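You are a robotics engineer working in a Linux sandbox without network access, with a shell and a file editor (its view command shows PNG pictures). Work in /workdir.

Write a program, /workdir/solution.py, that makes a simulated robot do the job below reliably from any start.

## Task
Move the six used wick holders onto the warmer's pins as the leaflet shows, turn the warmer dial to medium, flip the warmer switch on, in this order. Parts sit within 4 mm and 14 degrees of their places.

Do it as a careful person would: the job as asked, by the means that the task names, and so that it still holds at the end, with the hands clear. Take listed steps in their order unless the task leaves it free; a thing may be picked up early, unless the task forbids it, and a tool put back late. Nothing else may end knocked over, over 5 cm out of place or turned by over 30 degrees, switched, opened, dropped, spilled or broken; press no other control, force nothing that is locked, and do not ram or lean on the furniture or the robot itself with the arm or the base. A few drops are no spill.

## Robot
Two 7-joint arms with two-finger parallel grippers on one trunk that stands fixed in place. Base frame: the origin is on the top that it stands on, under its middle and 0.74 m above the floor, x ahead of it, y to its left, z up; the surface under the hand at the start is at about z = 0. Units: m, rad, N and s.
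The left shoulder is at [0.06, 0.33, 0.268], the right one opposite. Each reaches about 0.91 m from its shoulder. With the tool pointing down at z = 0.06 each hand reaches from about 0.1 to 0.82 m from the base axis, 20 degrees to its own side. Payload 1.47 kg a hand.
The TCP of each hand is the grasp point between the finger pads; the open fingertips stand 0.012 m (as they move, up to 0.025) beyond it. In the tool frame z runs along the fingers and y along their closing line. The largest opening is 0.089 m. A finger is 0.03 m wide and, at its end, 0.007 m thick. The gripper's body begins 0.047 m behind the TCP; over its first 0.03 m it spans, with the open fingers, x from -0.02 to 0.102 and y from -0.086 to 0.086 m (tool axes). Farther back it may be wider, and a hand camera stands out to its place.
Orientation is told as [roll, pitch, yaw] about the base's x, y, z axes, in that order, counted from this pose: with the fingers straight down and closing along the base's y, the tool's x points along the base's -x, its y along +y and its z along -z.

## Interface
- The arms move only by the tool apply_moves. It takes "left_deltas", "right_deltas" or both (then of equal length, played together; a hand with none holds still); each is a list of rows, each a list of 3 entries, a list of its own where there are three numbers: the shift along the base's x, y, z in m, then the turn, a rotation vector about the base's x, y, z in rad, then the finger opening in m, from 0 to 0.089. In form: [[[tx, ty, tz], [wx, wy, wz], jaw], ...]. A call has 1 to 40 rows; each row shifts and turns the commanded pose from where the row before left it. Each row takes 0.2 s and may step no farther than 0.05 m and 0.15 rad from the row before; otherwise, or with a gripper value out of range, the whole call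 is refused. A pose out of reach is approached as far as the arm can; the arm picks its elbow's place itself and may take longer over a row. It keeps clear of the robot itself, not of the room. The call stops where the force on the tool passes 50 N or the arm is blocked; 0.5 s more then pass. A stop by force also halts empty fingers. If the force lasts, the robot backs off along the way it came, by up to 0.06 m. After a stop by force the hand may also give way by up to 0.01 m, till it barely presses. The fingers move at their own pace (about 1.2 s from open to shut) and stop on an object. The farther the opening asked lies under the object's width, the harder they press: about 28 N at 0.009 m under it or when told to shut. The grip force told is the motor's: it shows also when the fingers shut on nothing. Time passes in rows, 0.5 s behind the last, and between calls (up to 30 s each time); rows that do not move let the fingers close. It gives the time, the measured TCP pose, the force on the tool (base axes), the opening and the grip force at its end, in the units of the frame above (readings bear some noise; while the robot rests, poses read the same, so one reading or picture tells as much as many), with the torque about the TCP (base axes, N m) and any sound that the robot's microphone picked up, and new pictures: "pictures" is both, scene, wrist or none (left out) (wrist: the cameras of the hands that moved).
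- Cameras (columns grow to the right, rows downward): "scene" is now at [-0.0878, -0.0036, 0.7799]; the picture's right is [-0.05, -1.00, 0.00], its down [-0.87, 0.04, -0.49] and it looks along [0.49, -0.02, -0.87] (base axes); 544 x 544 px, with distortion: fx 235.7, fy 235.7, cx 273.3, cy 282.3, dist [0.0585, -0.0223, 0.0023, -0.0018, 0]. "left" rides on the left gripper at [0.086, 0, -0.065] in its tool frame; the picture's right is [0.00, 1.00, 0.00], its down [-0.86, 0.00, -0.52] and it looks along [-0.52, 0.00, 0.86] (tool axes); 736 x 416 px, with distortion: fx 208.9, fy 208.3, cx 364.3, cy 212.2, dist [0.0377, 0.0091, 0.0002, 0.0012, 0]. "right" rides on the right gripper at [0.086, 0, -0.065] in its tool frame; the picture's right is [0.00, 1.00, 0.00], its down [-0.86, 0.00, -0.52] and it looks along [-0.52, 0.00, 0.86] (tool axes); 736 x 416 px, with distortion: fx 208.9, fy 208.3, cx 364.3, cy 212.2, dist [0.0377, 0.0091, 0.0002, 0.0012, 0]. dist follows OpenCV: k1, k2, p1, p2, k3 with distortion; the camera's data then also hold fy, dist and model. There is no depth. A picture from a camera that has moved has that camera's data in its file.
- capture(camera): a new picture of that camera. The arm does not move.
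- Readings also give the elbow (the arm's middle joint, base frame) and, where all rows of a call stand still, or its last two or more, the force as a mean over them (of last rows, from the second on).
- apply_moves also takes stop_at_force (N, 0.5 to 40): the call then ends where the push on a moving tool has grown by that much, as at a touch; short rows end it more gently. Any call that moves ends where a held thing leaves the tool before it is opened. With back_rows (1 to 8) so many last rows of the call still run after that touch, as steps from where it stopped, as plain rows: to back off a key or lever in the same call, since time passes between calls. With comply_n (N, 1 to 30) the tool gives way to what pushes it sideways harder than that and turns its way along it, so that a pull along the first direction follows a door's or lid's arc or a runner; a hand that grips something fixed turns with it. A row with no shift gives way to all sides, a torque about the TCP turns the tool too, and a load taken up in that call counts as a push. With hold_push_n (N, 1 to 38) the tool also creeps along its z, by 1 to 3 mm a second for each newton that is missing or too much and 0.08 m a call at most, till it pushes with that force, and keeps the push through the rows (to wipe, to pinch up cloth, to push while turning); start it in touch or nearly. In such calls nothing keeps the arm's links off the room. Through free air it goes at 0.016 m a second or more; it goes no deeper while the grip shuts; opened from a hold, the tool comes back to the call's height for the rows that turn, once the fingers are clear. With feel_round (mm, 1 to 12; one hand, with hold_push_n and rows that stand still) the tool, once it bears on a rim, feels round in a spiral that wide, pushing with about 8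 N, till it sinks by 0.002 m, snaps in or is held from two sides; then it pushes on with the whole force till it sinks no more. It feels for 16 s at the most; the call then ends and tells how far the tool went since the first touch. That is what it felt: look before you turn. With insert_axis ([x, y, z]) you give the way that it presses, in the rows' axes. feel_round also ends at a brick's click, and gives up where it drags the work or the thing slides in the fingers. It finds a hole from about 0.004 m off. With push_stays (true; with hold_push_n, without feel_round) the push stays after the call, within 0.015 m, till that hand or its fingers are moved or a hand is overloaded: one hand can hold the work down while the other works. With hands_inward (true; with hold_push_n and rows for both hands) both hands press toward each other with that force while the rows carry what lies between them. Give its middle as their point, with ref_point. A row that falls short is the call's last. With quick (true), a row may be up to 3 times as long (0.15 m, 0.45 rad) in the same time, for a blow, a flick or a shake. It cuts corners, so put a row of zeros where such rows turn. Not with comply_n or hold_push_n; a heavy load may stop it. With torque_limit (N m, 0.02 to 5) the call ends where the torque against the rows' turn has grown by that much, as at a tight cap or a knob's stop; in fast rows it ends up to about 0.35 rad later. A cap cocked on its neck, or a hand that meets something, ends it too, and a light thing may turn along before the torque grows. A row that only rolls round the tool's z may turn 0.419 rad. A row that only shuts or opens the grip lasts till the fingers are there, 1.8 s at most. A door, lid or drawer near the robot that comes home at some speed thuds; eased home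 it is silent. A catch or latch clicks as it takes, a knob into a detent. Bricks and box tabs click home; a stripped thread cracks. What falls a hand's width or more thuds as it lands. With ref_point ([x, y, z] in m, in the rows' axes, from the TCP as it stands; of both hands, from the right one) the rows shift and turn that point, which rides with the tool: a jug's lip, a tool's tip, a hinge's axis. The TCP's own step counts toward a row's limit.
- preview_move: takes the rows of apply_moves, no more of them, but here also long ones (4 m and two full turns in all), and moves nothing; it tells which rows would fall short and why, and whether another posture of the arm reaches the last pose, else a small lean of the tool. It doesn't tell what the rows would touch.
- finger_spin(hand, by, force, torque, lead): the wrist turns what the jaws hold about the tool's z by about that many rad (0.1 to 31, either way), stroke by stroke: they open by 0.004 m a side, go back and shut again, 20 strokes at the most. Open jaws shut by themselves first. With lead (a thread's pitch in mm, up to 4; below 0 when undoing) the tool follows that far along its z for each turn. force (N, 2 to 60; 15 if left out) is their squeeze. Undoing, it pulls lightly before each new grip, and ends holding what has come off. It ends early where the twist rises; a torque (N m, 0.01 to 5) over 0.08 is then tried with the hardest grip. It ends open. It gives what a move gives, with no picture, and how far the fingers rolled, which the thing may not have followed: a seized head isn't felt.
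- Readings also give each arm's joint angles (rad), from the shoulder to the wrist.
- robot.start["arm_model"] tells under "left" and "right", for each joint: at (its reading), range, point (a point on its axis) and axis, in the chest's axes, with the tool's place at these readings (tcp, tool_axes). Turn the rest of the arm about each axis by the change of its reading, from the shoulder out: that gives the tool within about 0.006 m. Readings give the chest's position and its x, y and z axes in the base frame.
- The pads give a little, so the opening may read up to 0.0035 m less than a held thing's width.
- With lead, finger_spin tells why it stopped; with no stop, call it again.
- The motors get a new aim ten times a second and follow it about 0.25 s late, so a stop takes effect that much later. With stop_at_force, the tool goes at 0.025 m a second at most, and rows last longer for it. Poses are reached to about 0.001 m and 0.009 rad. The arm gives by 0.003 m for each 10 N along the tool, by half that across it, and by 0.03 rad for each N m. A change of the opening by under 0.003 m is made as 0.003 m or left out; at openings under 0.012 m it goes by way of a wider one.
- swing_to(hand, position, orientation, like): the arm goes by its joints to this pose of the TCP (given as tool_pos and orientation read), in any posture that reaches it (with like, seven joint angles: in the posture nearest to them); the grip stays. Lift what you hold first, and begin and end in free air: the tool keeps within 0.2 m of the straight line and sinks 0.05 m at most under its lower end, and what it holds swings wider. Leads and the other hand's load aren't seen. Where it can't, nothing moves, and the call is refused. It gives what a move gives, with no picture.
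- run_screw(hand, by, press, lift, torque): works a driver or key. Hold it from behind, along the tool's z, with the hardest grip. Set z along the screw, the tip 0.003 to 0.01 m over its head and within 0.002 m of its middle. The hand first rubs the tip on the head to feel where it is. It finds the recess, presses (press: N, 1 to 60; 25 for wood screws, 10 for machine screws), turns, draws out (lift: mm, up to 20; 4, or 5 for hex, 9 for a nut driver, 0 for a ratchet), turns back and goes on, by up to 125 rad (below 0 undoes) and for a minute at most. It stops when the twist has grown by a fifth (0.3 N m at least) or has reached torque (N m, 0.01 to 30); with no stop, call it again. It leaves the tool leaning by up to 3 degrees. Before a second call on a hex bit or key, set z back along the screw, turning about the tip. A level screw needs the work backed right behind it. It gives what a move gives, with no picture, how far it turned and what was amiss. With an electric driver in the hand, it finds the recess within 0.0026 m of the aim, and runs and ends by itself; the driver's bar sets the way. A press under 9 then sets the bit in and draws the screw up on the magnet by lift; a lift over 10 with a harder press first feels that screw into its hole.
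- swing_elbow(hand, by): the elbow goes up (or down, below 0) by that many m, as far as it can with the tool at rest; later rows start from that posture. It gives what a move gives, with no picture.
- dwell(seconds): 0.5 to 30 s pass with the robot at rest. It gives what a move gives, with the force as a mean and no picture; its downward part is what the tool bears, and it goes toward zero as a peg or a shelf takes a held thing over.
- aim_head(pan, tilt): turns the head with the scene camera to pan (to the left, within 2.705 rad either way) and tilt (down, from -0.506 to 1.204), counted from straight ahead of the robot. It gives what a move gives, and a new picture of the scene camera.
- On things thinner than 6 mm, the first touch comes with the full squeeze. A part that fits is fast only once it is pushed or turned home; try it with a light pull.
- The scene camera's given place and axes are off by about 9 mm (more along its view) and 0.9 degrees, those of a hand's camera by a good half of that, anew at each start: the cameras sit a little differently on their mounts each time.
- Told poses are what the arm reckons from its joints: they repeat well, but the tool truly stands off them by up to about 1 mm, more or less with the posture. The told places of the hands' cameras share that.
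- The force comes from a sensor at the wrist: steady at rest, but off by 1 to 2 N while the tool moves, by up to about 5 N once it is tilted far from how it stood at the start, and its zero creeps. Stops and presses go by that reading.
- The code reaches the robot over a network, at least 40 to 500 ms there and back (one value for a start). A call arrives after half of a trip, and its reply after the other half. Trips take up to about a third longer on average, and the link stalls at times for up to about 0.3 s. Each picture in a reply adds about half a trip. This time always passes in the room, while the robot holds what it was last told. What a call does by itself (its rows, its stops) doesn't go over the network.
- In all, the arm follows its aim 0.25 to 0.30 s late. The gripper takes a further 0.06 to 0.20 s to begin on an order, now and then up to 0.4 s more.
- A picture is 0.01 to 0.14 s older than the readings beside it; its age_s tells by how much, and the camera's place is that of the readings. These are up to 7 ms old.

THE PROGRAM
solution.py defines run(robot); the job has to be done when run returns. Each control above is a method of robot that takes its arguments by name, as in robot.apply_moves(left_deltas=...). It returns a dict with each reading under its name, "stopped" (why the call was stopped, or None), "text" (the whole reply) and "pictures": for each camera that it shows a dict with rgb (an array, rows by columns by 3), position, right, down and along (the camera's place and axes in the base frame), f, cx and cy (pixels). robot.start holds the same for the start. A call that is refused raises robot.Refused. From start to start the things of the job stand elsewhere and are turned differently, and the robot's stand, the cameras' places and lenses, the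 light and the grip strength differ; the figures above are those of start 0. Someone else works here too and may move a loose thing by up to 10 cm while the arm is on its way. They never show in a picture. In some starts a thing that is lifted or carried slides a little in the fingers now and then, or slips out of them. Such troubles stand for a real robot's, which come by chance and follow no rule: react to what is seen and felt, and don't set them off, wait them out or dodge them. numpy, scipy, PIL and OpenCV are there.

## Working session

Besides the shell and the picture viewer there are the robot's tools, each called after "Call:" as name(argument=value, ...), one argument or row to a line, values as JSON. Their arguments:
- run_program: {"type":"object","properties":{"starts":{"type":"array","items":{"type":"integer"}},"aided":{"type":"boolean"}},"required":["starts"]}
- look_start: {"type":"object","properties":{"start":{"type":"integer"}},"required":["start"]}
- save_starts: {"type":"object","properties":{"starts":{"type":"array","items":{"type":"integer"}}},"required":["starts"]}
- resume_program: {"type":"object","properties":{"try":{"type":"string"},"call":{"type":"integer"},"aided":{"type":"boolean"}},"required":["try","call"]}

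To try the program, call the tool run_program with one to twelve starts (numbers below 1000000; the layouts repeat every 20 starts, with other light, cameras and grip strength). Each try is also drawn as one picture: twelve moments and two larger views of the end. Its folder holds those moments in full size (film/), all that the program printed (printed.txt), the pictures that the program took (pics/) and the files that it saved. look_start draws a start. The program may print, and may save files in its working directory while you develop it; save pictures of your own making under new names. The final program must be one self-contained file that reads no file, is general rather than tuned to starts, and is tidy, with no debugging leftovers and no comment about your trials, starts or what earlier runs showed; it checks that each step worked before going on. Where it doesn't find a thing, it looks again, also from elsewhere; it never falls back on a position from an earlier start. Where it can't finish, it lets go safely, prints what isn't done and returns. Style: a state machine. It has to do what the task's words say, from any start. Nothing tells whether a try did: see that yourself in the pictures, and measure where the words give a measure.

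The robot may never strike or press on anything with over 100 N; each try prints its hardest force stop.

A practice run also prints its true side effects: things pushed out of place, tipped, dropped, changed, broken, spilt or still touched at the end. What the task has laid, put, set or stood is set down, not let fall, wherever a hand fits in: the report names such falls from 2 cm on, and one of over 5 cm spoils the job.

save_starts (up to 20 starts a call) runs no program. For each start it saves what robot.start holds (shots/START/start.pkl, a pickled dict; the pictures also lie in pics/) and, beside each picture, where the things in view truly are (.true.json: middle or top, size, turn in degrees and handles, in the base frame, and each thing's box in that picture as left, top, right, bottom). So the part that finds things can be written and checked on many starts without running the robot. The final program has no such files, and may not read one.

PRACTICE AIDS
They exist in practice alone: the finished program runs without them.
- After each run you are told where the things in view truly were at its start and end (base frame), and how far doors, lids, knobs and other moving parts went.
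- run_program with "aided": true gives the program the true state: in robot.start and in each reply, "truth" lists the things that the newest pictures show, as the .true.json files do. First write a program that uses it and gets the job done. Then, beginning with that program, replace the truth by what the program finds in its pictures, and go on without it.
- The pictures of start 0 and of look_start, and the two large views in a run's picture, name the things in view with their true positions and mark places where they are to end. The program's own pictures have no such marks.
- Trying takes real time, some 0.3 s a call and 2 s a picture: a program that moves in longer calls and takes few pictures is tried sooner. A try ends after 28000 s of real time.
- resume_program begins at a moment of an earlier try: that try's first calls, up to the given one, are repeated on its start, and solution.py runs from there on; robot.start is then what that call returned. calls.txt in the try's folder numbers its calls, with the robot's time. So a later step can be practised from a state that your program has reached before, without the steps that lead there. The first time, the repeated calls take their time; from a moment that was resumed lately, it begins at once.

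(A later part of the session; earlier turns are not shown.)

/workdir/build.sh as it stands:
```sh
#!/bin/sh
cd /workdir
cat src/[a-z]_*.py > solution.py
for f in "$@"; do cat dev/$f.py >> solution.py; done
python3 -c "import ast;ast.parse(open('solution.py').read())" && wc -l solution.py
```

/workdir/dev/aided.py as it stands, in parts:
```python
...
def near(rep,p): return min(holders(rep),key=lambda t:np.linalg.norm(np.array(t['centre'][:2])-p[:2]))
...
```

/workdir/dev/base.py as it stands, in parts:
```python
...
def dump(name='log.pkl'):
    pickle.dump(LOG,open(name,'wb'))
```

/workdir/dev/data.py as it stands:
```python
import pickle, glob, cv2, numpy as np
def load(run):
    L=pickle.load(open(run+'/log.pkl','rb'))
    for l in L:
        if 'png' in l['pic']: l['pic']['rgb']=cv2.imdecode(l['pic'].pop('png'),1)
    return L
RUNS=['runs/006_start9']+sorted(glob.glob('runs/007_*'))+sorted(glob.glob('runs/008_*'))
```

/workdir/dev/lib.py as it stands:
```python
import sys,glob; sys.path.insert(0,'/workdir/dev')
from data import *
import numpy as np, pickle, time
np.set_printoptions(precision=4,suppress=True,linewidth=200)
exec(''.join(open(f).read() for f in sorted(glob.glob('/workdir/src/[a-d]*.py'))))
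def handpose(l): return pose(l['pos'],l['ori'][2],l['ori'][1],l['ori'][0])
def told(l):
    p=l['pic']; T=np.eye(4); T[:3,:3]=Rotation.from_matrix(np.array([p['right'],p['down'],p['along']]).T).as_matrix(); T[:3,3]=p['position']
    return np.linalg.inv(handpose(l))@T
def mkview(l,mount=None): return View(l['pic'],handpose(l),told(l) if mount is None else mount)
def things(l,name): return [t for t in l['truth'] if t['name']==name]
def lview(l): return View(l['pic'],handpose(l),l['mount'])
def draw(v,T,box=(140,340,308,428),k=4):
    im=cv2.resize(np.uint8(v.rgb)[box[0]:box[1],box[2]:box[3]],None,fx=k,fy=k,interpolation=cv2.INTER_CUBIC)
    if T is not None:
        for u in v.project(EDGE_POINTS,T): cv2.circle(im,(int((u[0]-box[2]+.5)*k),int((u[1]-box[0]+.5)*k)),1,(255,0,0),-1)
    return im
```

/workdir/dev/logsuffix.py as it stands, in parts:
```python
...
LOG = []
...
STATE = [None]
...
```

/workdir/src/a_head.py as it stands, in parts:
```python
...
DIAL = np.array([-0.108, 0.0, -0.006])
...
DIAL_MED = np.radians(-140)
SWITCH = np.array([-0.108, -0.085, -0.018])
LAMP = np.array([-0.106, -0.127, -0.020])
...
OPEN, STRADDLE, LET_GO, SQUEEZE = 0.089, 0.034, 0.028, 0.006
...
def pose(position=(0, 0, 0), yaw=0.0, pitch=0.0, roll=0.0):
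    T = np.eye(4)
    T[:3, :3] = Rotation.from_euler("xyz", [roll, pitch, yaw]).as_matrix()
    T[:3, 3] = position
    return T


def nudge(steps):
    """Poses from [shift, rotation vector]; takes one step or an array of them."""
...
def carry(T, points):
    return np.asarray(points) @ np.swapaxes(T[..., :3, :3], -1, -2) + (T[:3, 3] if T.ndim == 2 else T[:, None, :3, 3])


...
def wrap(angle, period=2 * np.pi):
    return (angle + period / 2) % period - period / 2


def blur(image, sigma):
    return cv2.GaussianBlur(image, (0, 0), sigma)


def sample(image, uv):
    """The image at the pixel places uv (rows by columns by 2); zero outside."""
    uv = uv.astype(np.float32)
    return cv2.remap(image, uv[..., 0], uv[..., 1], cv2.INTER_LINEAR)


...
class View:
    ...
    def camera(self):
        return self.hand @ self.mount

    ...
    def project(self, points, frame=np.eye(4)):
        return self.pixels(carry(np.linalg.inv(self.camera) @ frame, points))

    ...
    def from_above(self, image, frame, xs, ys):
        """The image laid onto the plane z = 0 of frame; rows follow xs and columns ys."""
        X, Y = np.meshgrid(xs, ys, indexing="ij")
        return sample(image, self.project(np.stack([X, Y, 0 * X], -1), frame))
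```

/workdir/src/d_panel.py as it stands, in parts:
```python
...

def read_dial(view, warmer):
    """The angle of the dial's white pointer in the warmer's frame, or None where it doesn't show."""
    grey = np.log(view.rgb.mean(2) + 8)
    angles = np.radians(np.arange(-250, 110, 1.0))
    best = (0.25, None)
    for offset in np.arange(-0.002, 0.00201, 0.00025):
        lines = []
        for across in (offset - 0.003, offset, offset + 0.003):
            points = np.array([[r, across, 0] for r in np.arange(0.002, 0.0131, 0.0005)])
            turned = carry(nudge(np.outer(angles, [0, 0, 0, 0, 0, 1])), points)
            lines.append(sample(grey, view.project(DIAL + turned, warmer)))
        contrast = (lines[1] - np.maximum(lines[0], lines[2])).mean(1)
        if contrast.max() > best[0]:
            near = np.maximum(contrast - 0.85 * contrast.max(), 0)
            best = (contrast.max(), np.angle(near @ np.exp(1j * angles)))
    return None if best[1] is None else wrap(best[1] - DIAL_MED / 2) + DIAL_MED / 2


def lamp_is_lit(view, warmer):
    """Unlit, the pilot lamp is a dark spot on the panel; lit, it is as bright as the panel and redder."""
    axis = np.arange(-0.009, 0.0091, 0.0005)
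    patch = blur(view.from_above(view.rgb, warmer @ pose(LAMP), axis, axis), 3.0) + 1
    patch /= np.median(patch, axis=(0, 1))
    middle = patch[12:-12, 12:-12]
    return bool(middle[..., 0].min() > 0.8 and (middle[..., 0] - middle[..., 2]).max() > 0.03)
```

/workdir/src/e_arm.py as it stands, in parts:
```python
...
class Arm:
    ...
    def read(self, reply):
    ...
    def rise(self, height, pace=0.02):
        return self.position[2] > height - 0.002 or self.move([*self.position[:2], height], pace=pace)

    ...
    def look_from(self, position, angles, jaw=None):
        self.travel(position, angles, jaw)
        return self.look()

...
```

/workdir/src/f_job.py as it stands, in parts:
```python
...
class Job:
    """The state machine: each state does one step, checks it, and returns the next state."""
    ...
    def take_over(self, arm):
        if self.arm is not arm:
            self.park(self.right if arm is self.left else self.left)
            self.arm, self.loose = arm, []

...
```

```bash
cd /workdir && grep "  grip" runs/015_start19/trace.txt runs/015_start109/trace.txt; sed -n '/flip_switch/,$p' runs/015_start109/trace.txt | cut -c1-260
cat > /tmp/t.py <<'E'
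exec(open('/workdir/dev/lib.py').read())
ims=[]
for r in ['015_start109']:
    L=pickle.load(open(f'/workdir/runs/{r}/log.pkl','rb'))
    for l in L:
        if l['tag'] in('turn_dial','flip_switch'):
            l['pic']['rgb']=cv2.imdecode(l['pic']['png'],1)
            v=lview(l); w=l['warmer']
            axis = np.arange(-0.009, 0.0091, 0.0005)
            patch = blur(v.from_above(v.rgb, w @ pose(LAMP), axis, axis), 3.0) + 1
            patch /= np.median(patch, axis=(0, 1)); middle = patch[12:-12, 12:-12]
            print(l['tag'],middle[...,0].min(),(middle[...,0]-middle[...,2]).max(),lamp_is_lit(v,w))
            ims.append(np.uint8(v.from_above(v.rgb,w@pose(SWITCH),np.arange(0.03,-0.03,-0.0002),np.arange(0.03,-0.06,-0.0002))))
cv2.imwrite('/tmp/a.png',np.hstack(ims)[...,::-1])
E
python3 /tmp/t.py
```

```text
runs/015_start19/trace.txt:  grip [ 0.2 -0.1 -0.1  1.   3.   2. ]
runs/015_start19/trace.txt:  grip [ 0.3 -0.2  0.9 -2.2 -4.6  3.5]
runs/015_start19/trace.txt:  grip [-0.1 -0.2  0.6  3.2 -1.4  0.7]
runs/015_start19/trace.txt:  grip [  0.1  -0.2  -4.7   0.2 -11.8   0.2]
runs/015_start19/trace.txt:  grip [-1.3 -0.2  0.4  1.7 10.2  2.8]
runs/015_start19/trace.txt:  grip [ 0.3 -0.3 -0.   1.1 -1.3  1.2]
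runs/015_start109/trace.txt:  grip [ 0.1 -0.2  1.  12.7 -2.6  0.1]
runs/015_start109/trace.txt:  grip [ 0.  -0.2 -3.1 -0.8 -6.1  4.9]
runs/015_start109/trace.txt:  grip [ 0.1 -0.2  0.2 12.9  6.4  0.7]
runs/015_start109/trace.txt:  grip [-0.2  0.1  0.5 -1.4  7.8  2. ]
runs/015_start109/trace.txt:  grip [ 0.1  0.1  0.6 -5.9  1.6  0. ]
runs/015_start109/trace.txt:  grip [ 1.000e+00  1.000e-01 -2.200e+00 -2.300e+00  1.204e+02  6.000e-01]
flip_switch pin None
  move right [ 0.1969 -0.0297  0.155 ] None {'pace': 0.02} -> [ 0.1966 -0.0298  0.1554] [-3.14  0.    0.  ] gap 0.0885 F [0.3 0.  0. ] None t=301.9
  move right [ 0.197 -0.094  0.155] -3.14 {} -> [ 0.1966 -0.094   0.1552] [-3.14  0.    0.  ] gap 0.0000 F [0.2 0.  0.1] None t=303.5
  move right None None {'jaw': 0.0, 'rest': 3} -> [ 0.1966 -0.0939  0.1551] [-3.14  0.    0.  ] gap 0.0000 F [0.3 0.  0.2] None t=305.0
  move right [ 0.197  -0.094   0.0973] None {'pace': 0.02} -> [ 0.1973 -0.0941  0.0968] [-3.14 -0.    0.  ] gap 0.0000 F [0.2 0.1 0.6] None t=306.3
  move right [ 0.197  -0.094   0.0803] None {'pace': 0.001, 'touch': 8} -> [ 0.1972 -0.0939  0.0849] [-3.14  0.    0.  ] gap 0.0000 F [-0.3 -0.7  2.2] stopped in row 17 (right hand): the force on the tool changed by as much as was asked; the commanded pose now
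  ['heard: click']
  move right [ 0.1972 -0.0939  0.155 ] None {'pace': 0.02} -> [ 0.1968 -0.094   0.155 ] [-3.14  0.    0.  ] gap 0.0000 F [0.3 0.1 0.1] None t=311.8
  move right [ 0.197  -0.04    0.1523] -3.14 {} -> [ 0.197  -0.0394  0.1514] [-3.14  0.    0.01] gap 0.0531 F [0.3 0.  0.3] None t=313.0
  move right [ 0.1971 -0.0393  0.155 ] None {'pace': 0.02} -> [ 0.1976 -0.0395  0.1553] [-3.14  0.    0.  ] gap 0.0888 F [0.1 0.1 0.2] None t=315.1
  move right [ 0.197  -0.08    0.1523] -3.14 {} -> [ 0.1964 -0.08    0.1524] [-3.14  0.    0.  ] gap 0.0888 F [0.3 0.2 0. ] None t=316.2
flip_switch pin None
  move right [ 0.1964 -0.0796  0.155 ] None {'pace': 0.02} -> [ 0.1963 -0.0803  0.1552] [-3.14  0.    0.  ] gap 0.0888 F [ 0.2  0.  -0.1] None t=318.3
  move right [ 0.197 -0.094  0.155] -3.14 {} -> [ 0.1972 -0.0937  0.1554] [-3.14  0.   -0.  ] gap 0.0120 F [0.3 0.1 0.1] None t=319.7
  move right None None {'jaw': 0.0, 'rest': 3} -> [ 0.1972 -0.0937  0.1555] [-3.14  0.   -0.  ] gap 0.0000 F [0.2 0.  0.1] None t=321.2
  move right [ 0.197  -0.094   0.0973] None {'pace': 0.02} -> [ 0.1975 -0.0937  0.0969] [-3.14  0.   -0.  ] gap 0.0000 F [0.1 0.1 0.4] None t=322.5
  move right [ 0.197  -0.094   0.0803] None {'pace': 0.001, 'touch': 11} -> [ 0.1972 -0.094   0.0846] [-3.14  0.   -0.  ] gap 0.0000 F [-0.2 -0.8  2.4] stopped in row 17 (right hand): the force on the tool changed by as much as was asked; the commanded pose no
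  move right [ 0.1972 -0.094   0.155 ] None {'pace': 0.02} -> [ 0.197  -0.0943  0.1553] [-3.14  0.   -0.  ] gap 0.0000 F [ 0.3 -0.2  0.1] None t=328.1
  move right [ 0.197  -0.04    0.1523] -3.14 {} -> [ 0.1967 -0.04    0.151 ] [-3.14 -0.    0.  ] gap 0.0585 F [-0.1 -0.8  0.2] None t=329.3
  move right [ 0.1965 -0.0392  0.24  ] None {'pace': 0.04} -> [ 0.1966 -0.04    0.2401] [-3.14  0.    0.  ] gap 0.0888 F [ 0.1 -0.3  0.1] None t=331.9
  move right [ 0.3  -0.42  0.32] -3.14 {} -> [ 0.3007 -0.4201  0.3206] [-3.14 -0.    0.  ] gap 0.0888 F [0.3 0.  0.3] None t=334.8
turn_dial 0.3950042 0.21209517 False
turn_dial 0.37612632 0.182749 False
flip_switch 1.0305829 0.026373625 False
flip_switch 1.0493026 0.028264761 False
flip_switch 1.0912728 0.096173406 True
```

View /tmp/a.png

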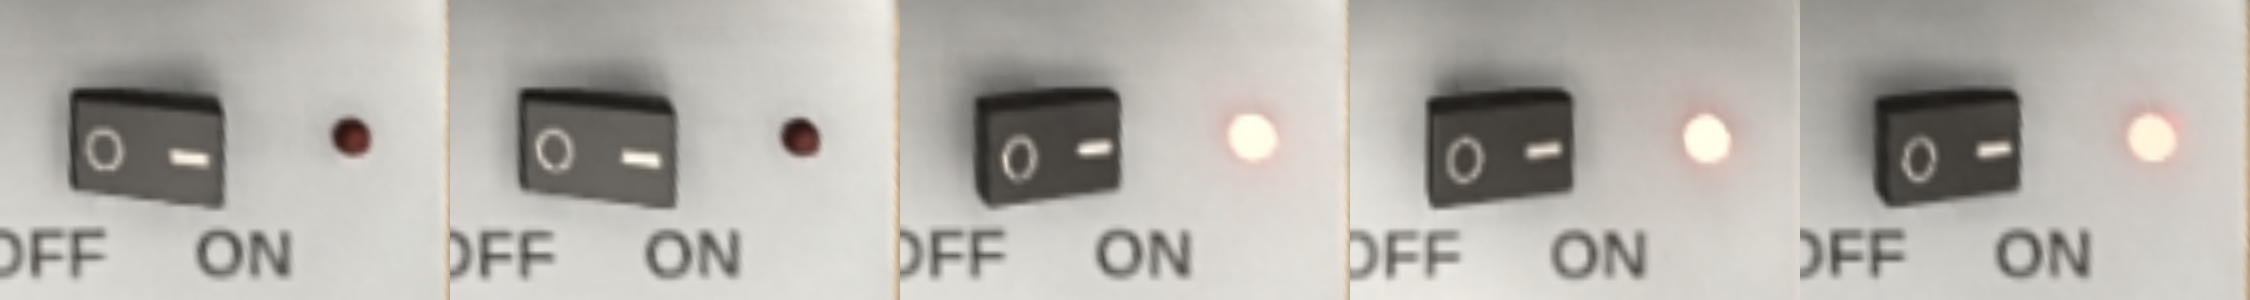

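```bash
cd /workdir && cat > /tmp/t.py <<'E'
exec(open('/workdir/dev/lib.py').read())
import os
rows=[]
for f in sorted(glob.glob('/workdir/runs/01[12456]_*/log.pkl')):
    L=pickle.load(open(f,'rb'))
    for l in L:
        if l['tag'] in('turn_dial','flip_switch') and 'png' in l['pic']:
            l['pic']['rgb']=cv2.imdecode(l['pic']['png'],1)
            v=lview(l); w=l['warmer']
            axis = np.arange(-0.009, 0.0091, 0.0005)
            patch = blur(v.from_above(v.rgb, w @ pose(LAMP), axis, axis), 3.0) + 1
            med=np.median(patch, axis=(0, 1)); patch /= med; middle = patch[12:-12, 12:-12]
            rows.append((l['tag']=='flip_switch',middle[...,0].min(),middle[...,0].max(),(middle[...,0]-middle[...,2]).max(),np.abs(middle-1).max(),med[0]))
R=np.array(rows,float)
for k in (0,1):
    print(k,(R[:,0]==k).sum(),np.percentile(R[R[:,0]==k,1:],[0,10,50,90,100],axis=0),sep='\n')
E
python3 /tmp/t.py
```

```text
0
72
[[  0.3325   0.8183   0.1099   0.6633 125.8674]
 [  0.3528   0.8639   0.1334   0.6796 149.5771]
 [  0.3776   0.9074   0.1557   0.7451 173.6087]
 [  0.4334   0.9495   0.1818   0.7732 197.9193]
 [  0.4511   0.9778   0.2121   0.7905 212.9696]]
1
39
[[  1.0016   1.0612   0.0182   0.119  133.6837]
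 [  1.0331   1.1685   0.061    0.2048 170.5507]
 [  1.0735   1.2915   0.1745   0.3176 191.979 ]
 [  1.1035   1.3831   0.2986   0.3831 218.4656]
 [  1.1532   1.5611   0.4061   0.5611 240.8719]]
```

```bash
cd /workdir && python3 - <<'E'
p='src/d_panel.py'; s=open(p).read()
s=s.replace('it is as bright as the panel and redder."""','it is a bright one."""').replace('(middle[..., 0] - middle[..., 2]).max() > 0.03)','np.abs(middle - 1).max() > 0.06)')
open(p,'w').write(s)
E
for s in 0 2 5 8; do echo "== $s: $(tail -1 runs/013_start$s/calls.txt)"; grep "^drop" runs/013_start$s/printed.txt; done
```

```text
== 0: 117 213.2 s apply_moves
drop f 0.5 at [0.305 0.164] -> [0.327, 0.229, 0.004] yaw 135.0 tilt 180 [0.0, 0.008]
drop f 0.35 at [0.382 0.174] -> [0.346, 0.225, 0.007] yaw -62.0 tilt 3 [0.0, 0.013]
drop f 0.08 at [0.28  0.317] -> [0.281, 0.312, 0.087] yaw -1.0 tilt 7 [0.079, 0.095]
drop f 0.2 at [ 0.36  -0.173] -> [0.347, -0.163, 0.036] yaw 4.0 tilt 133 [-0.006, 0.078]
drop f 0.8 at [ 0.331 -0.096] -> [0.337, -0.109, 0.081] yaw 49.0 tilt 14 [0.069, 0.093]
drop f 0.35 at [ 0.297 -0.288] -> [0.297, -0.288, 0.004] yaw -4.0 tilt 0 [0.0, 0.008]
== 2: 117 208.3 s apply_moves
drop f 0.2 at [0.267 0.074] -> [0.264, 0.075, 0.083] yaw -14.0 tilt 13 [0.068, 0.099]
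drop f 0.35 at [0.422 0.065] -> [0.455, 0.066, 0.004] yaw -15.0 tilt 180 [0.0, 0.008]
drop f 0.35 at [0.285 0.151] -> [0.285, 0.157, 0.004] yaw -2.0 tilt 0 [0.0, 0.008]
drop f 0.5 at [ 0.394 -0.21 ] -> [0.403, -0.196, 0.081] yaw 72.0 tilt 7 [0.073, 0.088]
drop f 0.5 at [ 0.294 -0.256] -> [0.306, -0.361, 0.004] yaw -135.0 tilt 180 [0.0, 0.008]
drop f 0.92 at [ 0.364 -0.224] -> [0.403, -0.196, 0.081] yaw 72.0 tilt 7 [0.073, 0.088]
== 5: 117 237.2 s apply_moves
drop f 0.0 at [0.384 0.192] -> [0.44, 0.256, 0.004] yaw -79.0 tilt 0 [0.0, 0.008]
drop f 0.08 at [0.249 0.195] -> [0.253, 0.185, 0.087] yaw -39.0 tilt 156 [0.062, 0.113]
drop f 0.35 at [0.304 0.263] -> [0.316, 0.255, 0.004] yaw -34.0 tilt 0 [0.0, 0.008]
drop f 0.8 at [ 0.318 -0.055] -> [0.318, -0.076, 0.082] yaw -47.0 tilt 0 [0.078, 0.086]
drop f 0.0 at [ 0.199 -0.238] -> [0.201, -0.238, 0.088] yaw 8.0 tilt 0 [0.084, 0.092]
drop f 0.65 at [ 0.335 -0.19 ] -> [0.224, -0.188, 0.004] yaw 172.0 tilt 180 [0.0, 0.008]
== 8: 100 215.0 s apply_moves
drop f 0.8 at [0.362 0.123] -> [0.36, 0.123, 0.082] yaw 6.0 tilt 0 [0.078, 0.086]
drop f 0.8 at [0.336 0.104] -> [0.337, 0.107, 0.086] yaw -2.0 tilt 5 [0.078, 0.095]
drop f 0.8 at [0.365 0.086] -> [0.386, 0.084, 0.082] yaw 11.0 tilt 180 [0.078, 0.086]
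```

```bash
cd /workdir && ls runs/014_start200/film/ && python3 -c "
import cv2,numpy as np,glob
fs=sorted(glob.glob('runs/014_start200/film/*'))
print([cv2.imread(f).shape for f in fs][:3])
"
```

```text
00_0s.png
01_18s.png
02_42s.png
03_63s.png
04_81s.png
05_104s.png
06_128s.png
07_159s.png
08_189s.png
09_222s.png
10_278s.png
11_316s.png
[(400, 640, 3), (400, 640, 3), (400, 640, 3)]
```

View /workdir/runs/014_start200/film.png

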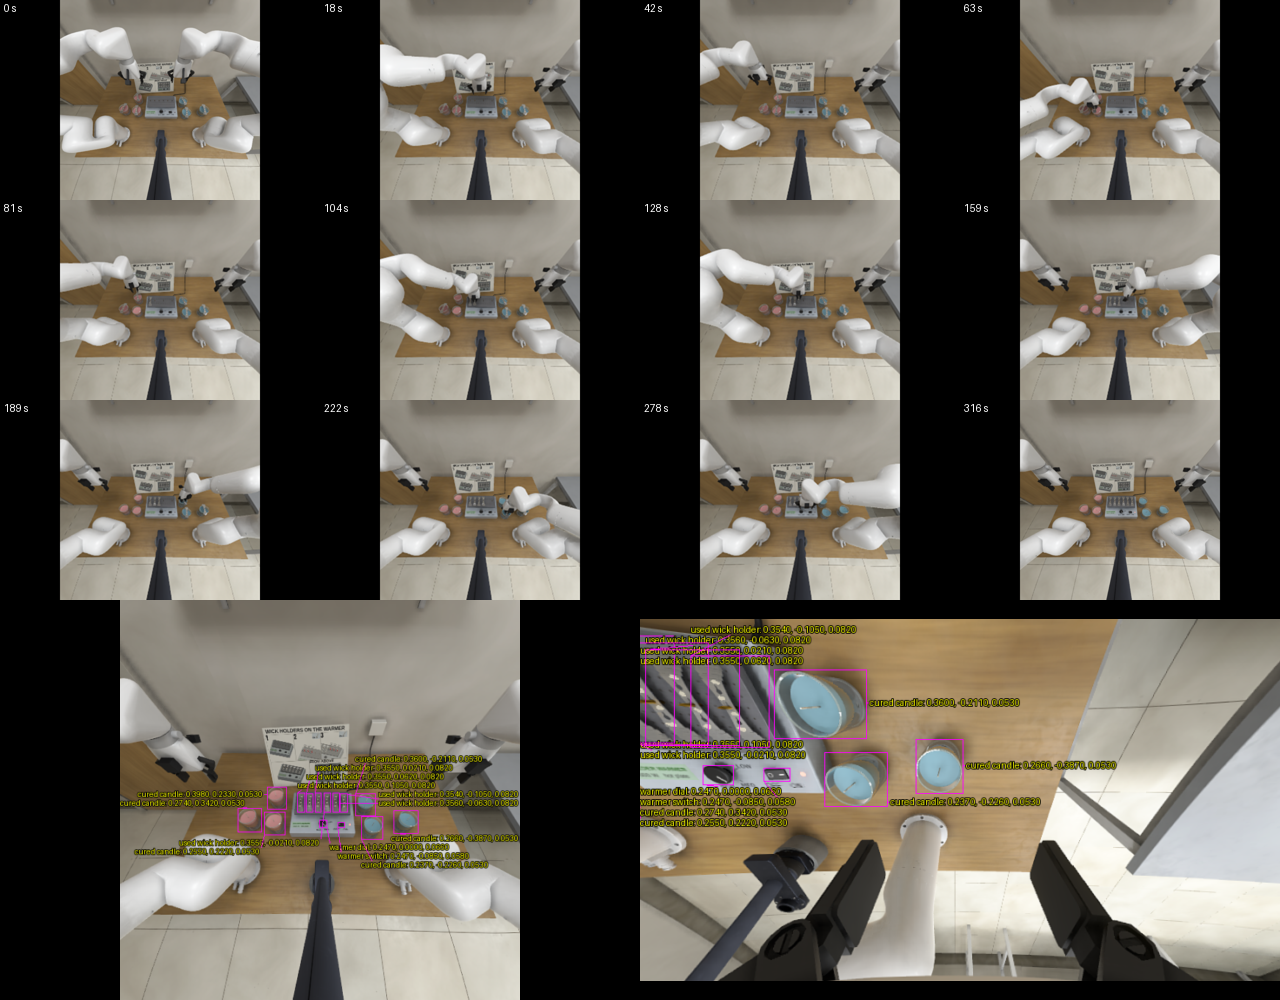

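```bash
cd /workdir && cat > /tmp/t.py <<'E'
exec(open('/workdir/dev/lib.py').read())
fin={200:139.2,201:140.5,202:139.9,203:141.2,204:141.2,205:140.0,206:139.8,207:144.2,208:139.3,209:137.6,210:139.4,211:139.5}
D=[]
for s in fin:
    L=[l for l in pickle.load(open(f'/workdir/runs/014_start{s}/log.pkl','rb')) if l['tag'] in('turn_dial','flip_switch')]
    for k,l in enumerate(L):
        l['pic']['rgb']=cv2.imdecode(l['pic']['png'],1); D.append((lview(l),l['warmer'],0 if k==0 else -fin[s]))
def rd(view, warmer, reach, r0, r1, soft, cen):
    grey = view.rgb.mean(2); grey=np.log(grey+8) if soft==0 else np.sqrt(grey)/5
    angles = np.radians(np.arange(-250, 110, 1.0))
    C=[]
    offs=np.arange(-reach, reach+1e-5, 0.00025)
    for offset in offs:
        lines = []
        for across in (offset - 0.003, offset, offset + 0.003):
            points = np.array([[r, across, 0] for r in np.arange(r0, r1+1e-4, 0.0005)])
            turned = carry(nudge(np.outer(angles, [0, 0, 0, 0, 0, 1])), points)
            lines.append(sample(grey, view.project(DIAL + turned, warmer)))
        C.append((lines[1] - np.maximum(lines[0], lines[2])).mean(1))
    C=np.array(C)
    if cen: near=np.maximum(C-cen*C.max(),0); return np.angle(near.sum(0)@np.exp(1j*angles)), near.sum(1)@offs/near.sum(), C.max()
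    c=C[C.max(1).argmax()]; near=np.maximum(c-0.85*c.max(),0); return np.angle(near@np.exp(1j*angles)), offs[C.max(1).argmax()], C.max()
for args in [(0.002,0.002,0.013,0,0),(0.002,0.002,0.013,0,0.7),(0.002,0.002,0.013,1,0.7),(0.001,0.002,0.013,0,0.7),(0.0,0.002,0.013,0,0.7),(0.002,0.001,0.0145,0,0.7),(0.002,0.001,0.0145,0,0.5)]:
    R=np.array([(np.degrees(wrap(a-np.radians(t))),o*1000,c) for v,w,t in D for a,o,c in [rd(v,w,*args)]])
    print(args,'err mean',R[0::3,0].mean().round(1),R[1::3,0].mean().round(1),'sd',R[:,0].std().round(2),'max',np.abs(R[:,0]).max().round(1),'off',R[:,1].mean().round(2),R[:,1].std().round(2),'c',R[:,2].min().round(2))
E
python3 /tmp/t.py
```

```text
(0.002, 0.002, 0.013, 0, 0) err mean 0.3 0.5 sd 1.05 max 3.8 off 0.02 0.39 c 0.77
(0.002, 0.002, 0.013, 0, 0.7) err mean -0.1 -0.0 sd 0.33 max 0.9 off 0.08 0.35 c 0.77
(0.002, 0.002, 0.013, 1, 0.7) err mean -0.1 -0.0 sd 0.32 max 0.9 off 0.08 0.35 c 0.96
(0.001, 0.002, 0.013, 0, 0.7) err mean -0.8 0.8 sd 1.59 max 3.1 off 0.03 0.12 c 0.77
(0.0, 0.002, 0.013, 0, 0.7) err mean -1.0 1.2 sd 2.25 max 5.5 off 0.0 0.0 c 0.72
(0.002, 0.001, 0.0145, 0, 0.7) err mean -0.0 -0.4 sd 0.36 max 1.1 off 0.12 0.37 c 0.74
(0.002, 0.001, 0.0145, 0, 0.5) err mean -0.4 -0.0 sd 0.55 max 1.1 off 0.1 0.29 c 0.74
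```

```bash
cd /workdir && python3 - <<'E'
p='src/d_panel.py'; s=open(p).read()
a=s.index('def read_dial'); b=s.index('def lamp_is_lit')
s=s[:a]+'''def read_dial(view, warmer):
    """The angle of the dial's white pointer in the warmer's frame, or None where it doesn't show."""
    grey = np.log(view.rgb.mean(2) + 8)
    angles = np.radians(np.arange(-180, 180, 1.0))
    turns = nudge(np.outer(angles, [0, 0, 0, 0, 0, 1]))

    def line(across):
        points = [[r, across, 0] for r in np.arange(0.002, 0.0131, 0.0005)]
        return sample(grey, view.project(DIAL + carry(turns, points), warmer))

    contrast = np.array([(line(offset) - np.maximum(line(offset - 0.003), line(offset + 0.003))).mean(1)
                         for offset in np.arange(-0.002, 0.00201, 0.00025)])
    if contrast.max() < 0.25:
        return None
    pointer = np.angle(np.maximum(contrast - 0.7 * contrast.max(), 0).sum(0) @ np.exp(1j * angles))
    return wrap(pointer - DIAL_MED / 2) + DIAL_MED / 2


'''+s[b:]
open(p,'w').write(s)
E
cat > dev/collect.py <<'E'


# ==== practice only: pictures of dropped holders
DROPS = {117.0: None}
SETS = {
 0: [(.305,.164,.327,.229,.008,135),(.382,.174,.346,.225,.011,-62),(.28,.317,.281,.312,.091,-1),(.36,-.173,.347,-.163,.04,4),(.331,-.096,.337,-.109,.085,49),(.297,-.288,.297,-.288,.008,-4)],
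 2: [(.267,.074,.264,.075,.087,-14),(.422,.065,.455,.066,.008,-15),(.285,.151,.285,.157,.008,-2),(.394,-.21,.403,-.196,.085,72),(.294,-.256,.306,-.361,.008,-135)],
 5: [(.384,.192,.44,.256,.008,-79),(.249,.195,.253,.185,.091,-39),(.304,.263,.316,.255,.008,-34),(.318,-.055,.318,-.076,.086,-47),(.199,-.238,.201,-.238,.092,8),(.335,-.19,.224,-.188,.008,172)],
 8: [(.362,.123,.36,.123,.086,6),(.336,.104,.337,.107,.09,-2),(.365,.086,.386,.084,.086,11)]}
def run(robot):
    t = robot.start["clock"]
    s = min({0: 213.2, 2: 208.3, 5: 237.2, 8: 215.0}.items(), key=lambda kv: abs(kv[1] + 0.5 - t))[0]
    print("set", s, t)
    job = Job(robot); job.rough_warmer = np.eye(4)
    for k, (x, y, hx, hy, hz, yaw) in enumerate(SETS[s]):
        job.take_over(job.left if y > 0 else job.right); arm = job.arm
        arm.rise(0.24)
        for a in (-0.03, 0.03):
            STATE[0] = ("far", k); arm.look_from([x - 0.03, y + a, 0.23], arm.home, OPEN)
        yaw = wrap(np.radians(yaw), np.pi)
        STATE[0] = ("mid", k); arm.look_from([hx, hy, 0.195], arm.home + yaw, STRADDLE)
        STATE[0] = ("near", k); arm.look_from([hx, hy, max(0.135, hz + 0.0525)], arm.home + yaw, STRADDLE)
    pickle.dump(LOG, open("log.pkl", "wb"))
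E
./build.sh logsuffix collect
```

```text
882 solution.py
```

Call:
resume_program(
  try="013_start0",
  call=117,
  aided=true,
)

```text
start 0: the program ran to its end; ended at 294 s after 55 calls; force stops 0; side effects: none; picture: runs/016_start0/film.png
truly, at the start (base frame, m): used wick holder middle [0.255, 0.222, 0.088], turned 5.0 degrees; used wick holder middle [0.398, 0.233, 0.088], turned 16.0 degrees; used wick holder middle [0.274, 0.342, 0.088], turned -11.0 degrees; used wick holder middle [0.237, -0.226, 0.088], turned -6.0 degrees; used wick holder middle [0.36, -0.211, 0.088], turned 22.0 degrees; used wick holder middle [0.266, -0.387, 0.088], turned -6.0 degrees; warmer dial middle [0.247, 0.0, 0.066], turned to 0.0 degrees (shut 0.0, open 210.0); warmer switch middle [0.247, -0.085, 0.058], turned to -0.0 degrees (shut 0.0, open 24.0); cured candle middle [0.255, 0.222, 0.053], turned -73.0 degrees; cured candle middle [0.398, 0.233, 0.053], turned -81.0 degrees; cured candle middle [0.274, 0.342, 0.053], turned -77.0 degrees; cured candle middle [0.36, -0.211, 0.053], turned -63.0 degrees; leaflet middle [0.617, 0.076, 0.133], turned -85.0 degrees; cured candle middle [0.237, -0.226, 0.053], turned -110.0 degrees
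truly, at the end (base frame, m): used wick holder middle [0.325, 0.229, 0.004], turned 135.0 degrees; used wick holder middle [0.346, 0.225, 0.007], turned -62.0 degrees; used wick holder middle [0.281, 0.312, 0.087], turned -1.0 degrees; used wick holder middle [0.337, -0.109, 0.081], turned 49.0 degrees; used wick holder middle [0.347, -0.163, 0.036], turned 4.0 degrees; used wick holder middle [0.297, -0.288, 0.004], turned -4.0 degrees; warmer dial middle [0.247, 0.0, 0.066], turned to 0.0 degrees (shut 0.0, open 210.0); warmer switch middle [0.247, -0.085, 0.058], turned to -0.0 degrees (shut 0.0, open 24.0); cured candle middle [0.237, -0.226, 0.053], turned -110.0 degrees; cured candle middle [0.36, -0.211, 0.053], turned -63.0 degrees; cured candle middle [0.266, -0.387, 0.053], turned -118.0 degrees; cured candle middle [0.274, 0.342, 0.053], turned -77.0 degrees; cured candle middle [0.255, 0.222, 0.053], turned -73.0 degrees; cured candle middle [0.398, 0.233, 0.053], turned -81.0 degrees
truly, parts that move: warmer dial turns from 0 (shut) to 210 (open) degrees: 0 at the start, 0 to 0 on the way, 0 at the end; warmer switch turns from 0 (shut) to 24 (open) degrees: -0 at the start, -0 to -0 on the way, -0 at the end
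set 0 213.2
```

Call:
resume_program(
  try="013_start2",
  call=117,
  aided=true,
)

```text
start 2: the program ran to its end; ended at 275 s after 46 calls; force stops 0; side effects: none; picture: runs/017_start2/film.png
truly, at the start (base frame, m): used wick holder middle [0.245, 0.091, 0.088], turned -18.0 degrees; used wick holder middle [0.46, 0.119, 0.088], turned 10.0 degrees; used wick holder middle [0.25, 0.275, 0.088], turned 0.0 degrees; used wick holder middle [0.233, -0.35, 0.088], turned 20.0 degrees; used wick holder middle [0.431, -0.299, 0.088], turned -5.0 degrees; used wick holder middle [0.458, -0.441, 0.088], turned 20.0 degrees; warmer dial middle [0.247, -0.1, 0.066], turned to 0.0 degrees (shut 0.0, open 210.0); warmer switch middle [0.247, -0.185, 0.058], turned to -0.0 degrees (shut 0.0, open 24.0); cured candle middle [0.46, 0.119, 0.053], turned -87.0 degrees; cured candle middle [0.245, 0.091, 0.053], turned -96.0 degrees; leaflet middle [0.648, -0.068, 0.133], turned -94.0 degrees; cured candle middle [0.431, -0.299, 0.053], turned -90.0 degrees; cured candle middle [0.25, 0.275, 0.053], turned -66.0 degrees; cured candle middle [0.233, -0.35, 0.053], turned -84.0 degrees; cured candle middle [0.458, -0.441, 0.053], turned -92.0 degrees
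truly, at the end (base frame, m): used wick holder middle [0.264, 0.075, 0.083], turned -14.0 degrees; used wick holder middle [0.455, 0.066, 0.004], turned -15.0 degrees; used wick holder middle [0.285, 0.157, 0.004], turned -2.0 degrees; used wick holder middle [0.306, -0.361, 0.004], turned -135.0 degrees; used wick holder middle [0.403, -0.196, 0.081], turned 72.0 degrees; used wick holder middle [0.313, -0.306, 0.004], turned -1.0 degrees; warmer dial middle [0.247, -0.1, 0.066], turned to 0.0 degrees (shut 0.0, open 210.0); warmer switch middle [0.247, -0.185, 0.058], turned to -0.0 degrees (shut 0.0, open 24.0); cured candle middle [0.233, -0.35, 0.053], turned -84.0 degrees; cured candle middle [0.431, -0.299, 0.053], turned -90.0 degrees; cured candle middle [0.458, -0.441, 0.053], turned -92.0 degrees; cured candle middle [0.25, 0.275, 0.053], turned -66.0 degrees; cured candle middle [0.245, 0.091, 0.053], turned -96.0 degrees; cured candle middle [0.46, 0.119, 0.053], turned -87.0 degrees; leaflet middle [0.648, -0.068, 0.133], turned -94.0 degrees
truly, parts that move: warmer dial turns from 0 (shut) to 210 (open) degrees: 0 at the start, 0 to 0 on the way, 0 at the end; warmer switch turns from 0 (shut) to 24 (open) degrees: -0 at the start, -0 to -0 on the way, -0 at the end
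set 2 208.3
```

Call:
resume_program(
  try="013_start5",
  call=117,
  aided=true,
)

```text
start 5: the program ran to its end; ended at 330 s after 55 calls; force stops 0; side effects: none; picture: runs/018_start5/film.png
truly, at the start (base frame, m): used wick holder middle [0.242, 0.207, 0.088], turned -29.0 degrees; used wick holder middle [0.384, 0.192, 0.088], turned 0.0 degrees; used wick holder middle [0.303, 0.393, 0.088], turned -44.0 degrees; used wick holder middle [0.2, -0.239, 0.088], turned 9.0 degrees; used wick holder middle [0.372, -0.189, 0.088], turned 9.0 degrees; used wick holder middle [0.393, -0.346, 0.088], turned 37.0 degrees; warmer dial middle [0.197, 0.0, 0.066], turned to 0.0 degrees (shut 0.0, open 210.0); warmer switch middle [0.197, -0.085, 0.058], turned to -0.0 degrees (shut 0.0, open 24.0); cured candle middle [0.372, -0.189, 0.053], turned -76.0 degrees; cured candle middle [0.384, 0.192, 0.053], turned -97.0 degrees; cured candle middle [0.242, 0.207, 0.053], turned -107.0 degrees; cured candle middle [0.303, 0.393, 0.053], turned -110.0 degrees; leaflet middle [0.569, 0.104, 0.133], turned -88.0 degrees; cured candle middle [0.2, -0.239, 0.053], turned -95.0 degrees; cured candle middle [0.393, -0.346, 0.053], turned -75.0 degrees
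truly, at the end (base frame, m): used wick holder middle [0.253, 0.185, 0.087], turned -39.0 degrees; used wick holder middle [0.44, 0.256, 0.004], turned -79.0 degrees; used wick holder middle [0.316, 0.255, 0.004], turned -34.0 degrees; used wick holder middle [0.201, -0.238, 0.088], turned 8.0 degrees; used wick holder middle [0.318, -0.076, 0.082], turned -47.0 degrees; used wick holder middle [0.224, -0.188, 0.004], turned 172.0 degrees; warmer dial middle [0.197, 0.0, 0.066], turned to 0.0 degrees (shut 0.0, open 210.0); warmer switch middle [0.197, -0.085, 0.058], turned to -0.0 degrees (shut 0.0, open 24.0); cured candle middle [0.2, -0.239, 0.053], turned -95.0 degrees; cured candle middle [0.372, -0.189, 0.053], turned -76.0 degrees; cured candle middle [0.303, 0.393, 0.053], turned -110.0 degrees; cured candle middle [0.242, 0.207, 0.053], turned -107.0 degrees; cured candle middle [0.384, 0.192, 0.053], turned -97.0 degrees; leaflet middle [0.569, 0.104, 0.133], turned -88.0 degrees
truly, parts that move: warmer dial turns from 0 (shut) to 210 (open) degrees: 0 at the start, 0 to 0 on the way, 0 at the end; warmer switch turns from 0 (shut) to 24 (open) degrees: -0 at the start, -0 to -0 on the way, -0 at the end
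set 5 237.2
```

Call:
resume_program(
  try="013_start8",
  call=100,
  aided=true,
)

```text
start 8: the program ran to its end; ended at 256 s after 27 calls; force stops 0; side effects: none; picture: runs/019_start8/film.png
truly, at the start (base frame, m): used wick holder middle [0.254, 0.272, 0.088], turned 1.0 degrees; used wick holder middle [0.387, 0.199, 0.088], turned 27.0 degrees; used wick holder middle [0.4, 0.35, 0.088], turned 5.0 degrees; used wick holder middle [0.205, -0.226, 0.088], turned 26.0 degrees; used wick holder middle [0.433, -0.217, 0.088], turned 10.0 degrees; used wick holder middle [0.352, -0.363, 0.088], turned 44.0 degrees; warmer dial middle [0.247, 0.0, 0.066], turned to 0.0 degrees (shut 0.0, open 210.0); warmer switch middle [0.247, -0.085, 0.058], turned to -0.0 degrees (shut 0.0, open 24.0); cured candle middle [0.387, 0.199, 0.053], turned -70.0 degrees; cured candle middle [0.4, 0.35, 0.053], turned -61.0 degrees; cured candle middle [0.433, -0.217, 0.053], turned -75.0 degrees; cured candle middle [0.254, 0.272, 0.053], turned -77.0 degrees; leaflet middle [0.623, 0.033, 0.133], turned -86.0 degrees; cured candle middle [0.205, -0.226, 0.053], turned -78.0 degrees; cured candle middle [0.352, -0.363, 0.053], turned -68.0 degrees
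truly, at the end (base frame, m): used wick holder middle [0.336, 0.106, 0.086], turned -1.0 degrees; used wick holder middle [0.36, 0.124, 0.082], turned 6.0 degrees; used wick holder middle [0.386, 0.084, 0.082], turned 11.0 degrees; used wick holder middle [0.205, -0.226, 0.088], turned 26.0 degrees; used wick holder middle [0.433, -0.217, 0.088], turned 10.0 degrees; used wick holder middle [0.352, -0.363, 0.088], turned 44.0 degrees; warmer dial middle [0.247, 0.0, 0.066], turned to 0.0 degrees (shut 0.0, open 210.0); warmer switch middle [0.247, -0.085, 0.058], turned to -0.0 degrees (shut 0.0, open 24.0); cured candle middle [0.387, 0.199, 0.053], turned -70.0 degrees; leaflet middle [0.623, 0.033, 0.133], turned -86.0 degrees; cured candle middle [0.254, 0.272, 0.053], turned -77.0 degrees; cured candle middle [0.4, 0.35, 0.053], turned -61.0 degrees; cured candle middle [0.352, -0.363, 0.053], turned -68.0 degrees; cured candle middle [0.433, -0.217, 0.053], turned -75.0 degrees; cured candle middle [0.205, -0.226, 0.053], turned -78.0 degrees
truly, parts that move: warmer dial turns from 0 (shut) to 210 (open) degrees: 0 at the start, 0 to 0 on the way, 0 at the end; warmer switch turns from 0 (shut) to 24 (open) degrees: -0 at the start, -0 to -0 on the way, -0 at the end
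set 8 215.0
```

```bash
cd /workdir && cat > dev/drops.py <<'E'
exec(open('/workdir/dev/lib.py').read())
exec(open('/workdir/dev/collect.py').read().split('def run')[0])
def dec(l):
    l['pic']['rgb']=cv2.imdecode(l['pic']['png'],1); return l
CASES=[]
for s,r in ((0,'016'),(2,'017'),(5,'018'),(8,'019')):
    old=pickle.load(open(f'/workdir/runs/013_start{s}/log.pkl','rb'))
    mounts={l['hand']:l['mount'] for l in old}
    L=[dec(l) for l in pickle.load(open(f'/workdir/runs/{r}_start{s}/log.pkl','rb'))]
    for k,row in enumerate(SETS[s]):
        ls=[l for l in L if l['tag'][1]==k]
        hs=[t for l in ls for t in things(l,'used wick holder')]
        t=min(hs,key=lambda t:np.hypot(t['centre'][0]-row[2],t['centre'][1]-row[3]))
        CASES.append(dict(s=s,k=k,drop=row[:2],t=t,all=hs,views=[mkview(l,mounts[l['hand']]) for l in ls]))
E
cat > /tmp/t.py <<'E'
exec(open('/workdir/dev/drops.py').read())
tiles=[]
for c in CASES:
    v=c['views'][3]; u=v.project([c['t']['centre']])[0]
    r=int(0.065*209/np.linalg.norm(v.camera[:3,3]-c['t']['centre'])*1.15)
    im=cv2.getRectSubPix(np.uint8(v.rgb),(2*r,2*r),tuple(map(float,u)))
    im=cv2.resize(im,(300,300),interpolation=cv2.INTER_CUBIC)
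    cv2.putText(im,f"{c['s']}.{c['k']} t{c['t']['tilt']} z{c['t']['centre'][2]}",(3,15),0,0.5,(255,255,0),1)
    tiles.append(im)
cv2.imwrite('/tmp/a.png',np.vstack([np.hstack(tiles[i:i+5]) for i in range(0,20,5)])[...,::-1])
E
python3 /tmp/t.py
```

```text
(no output)
```

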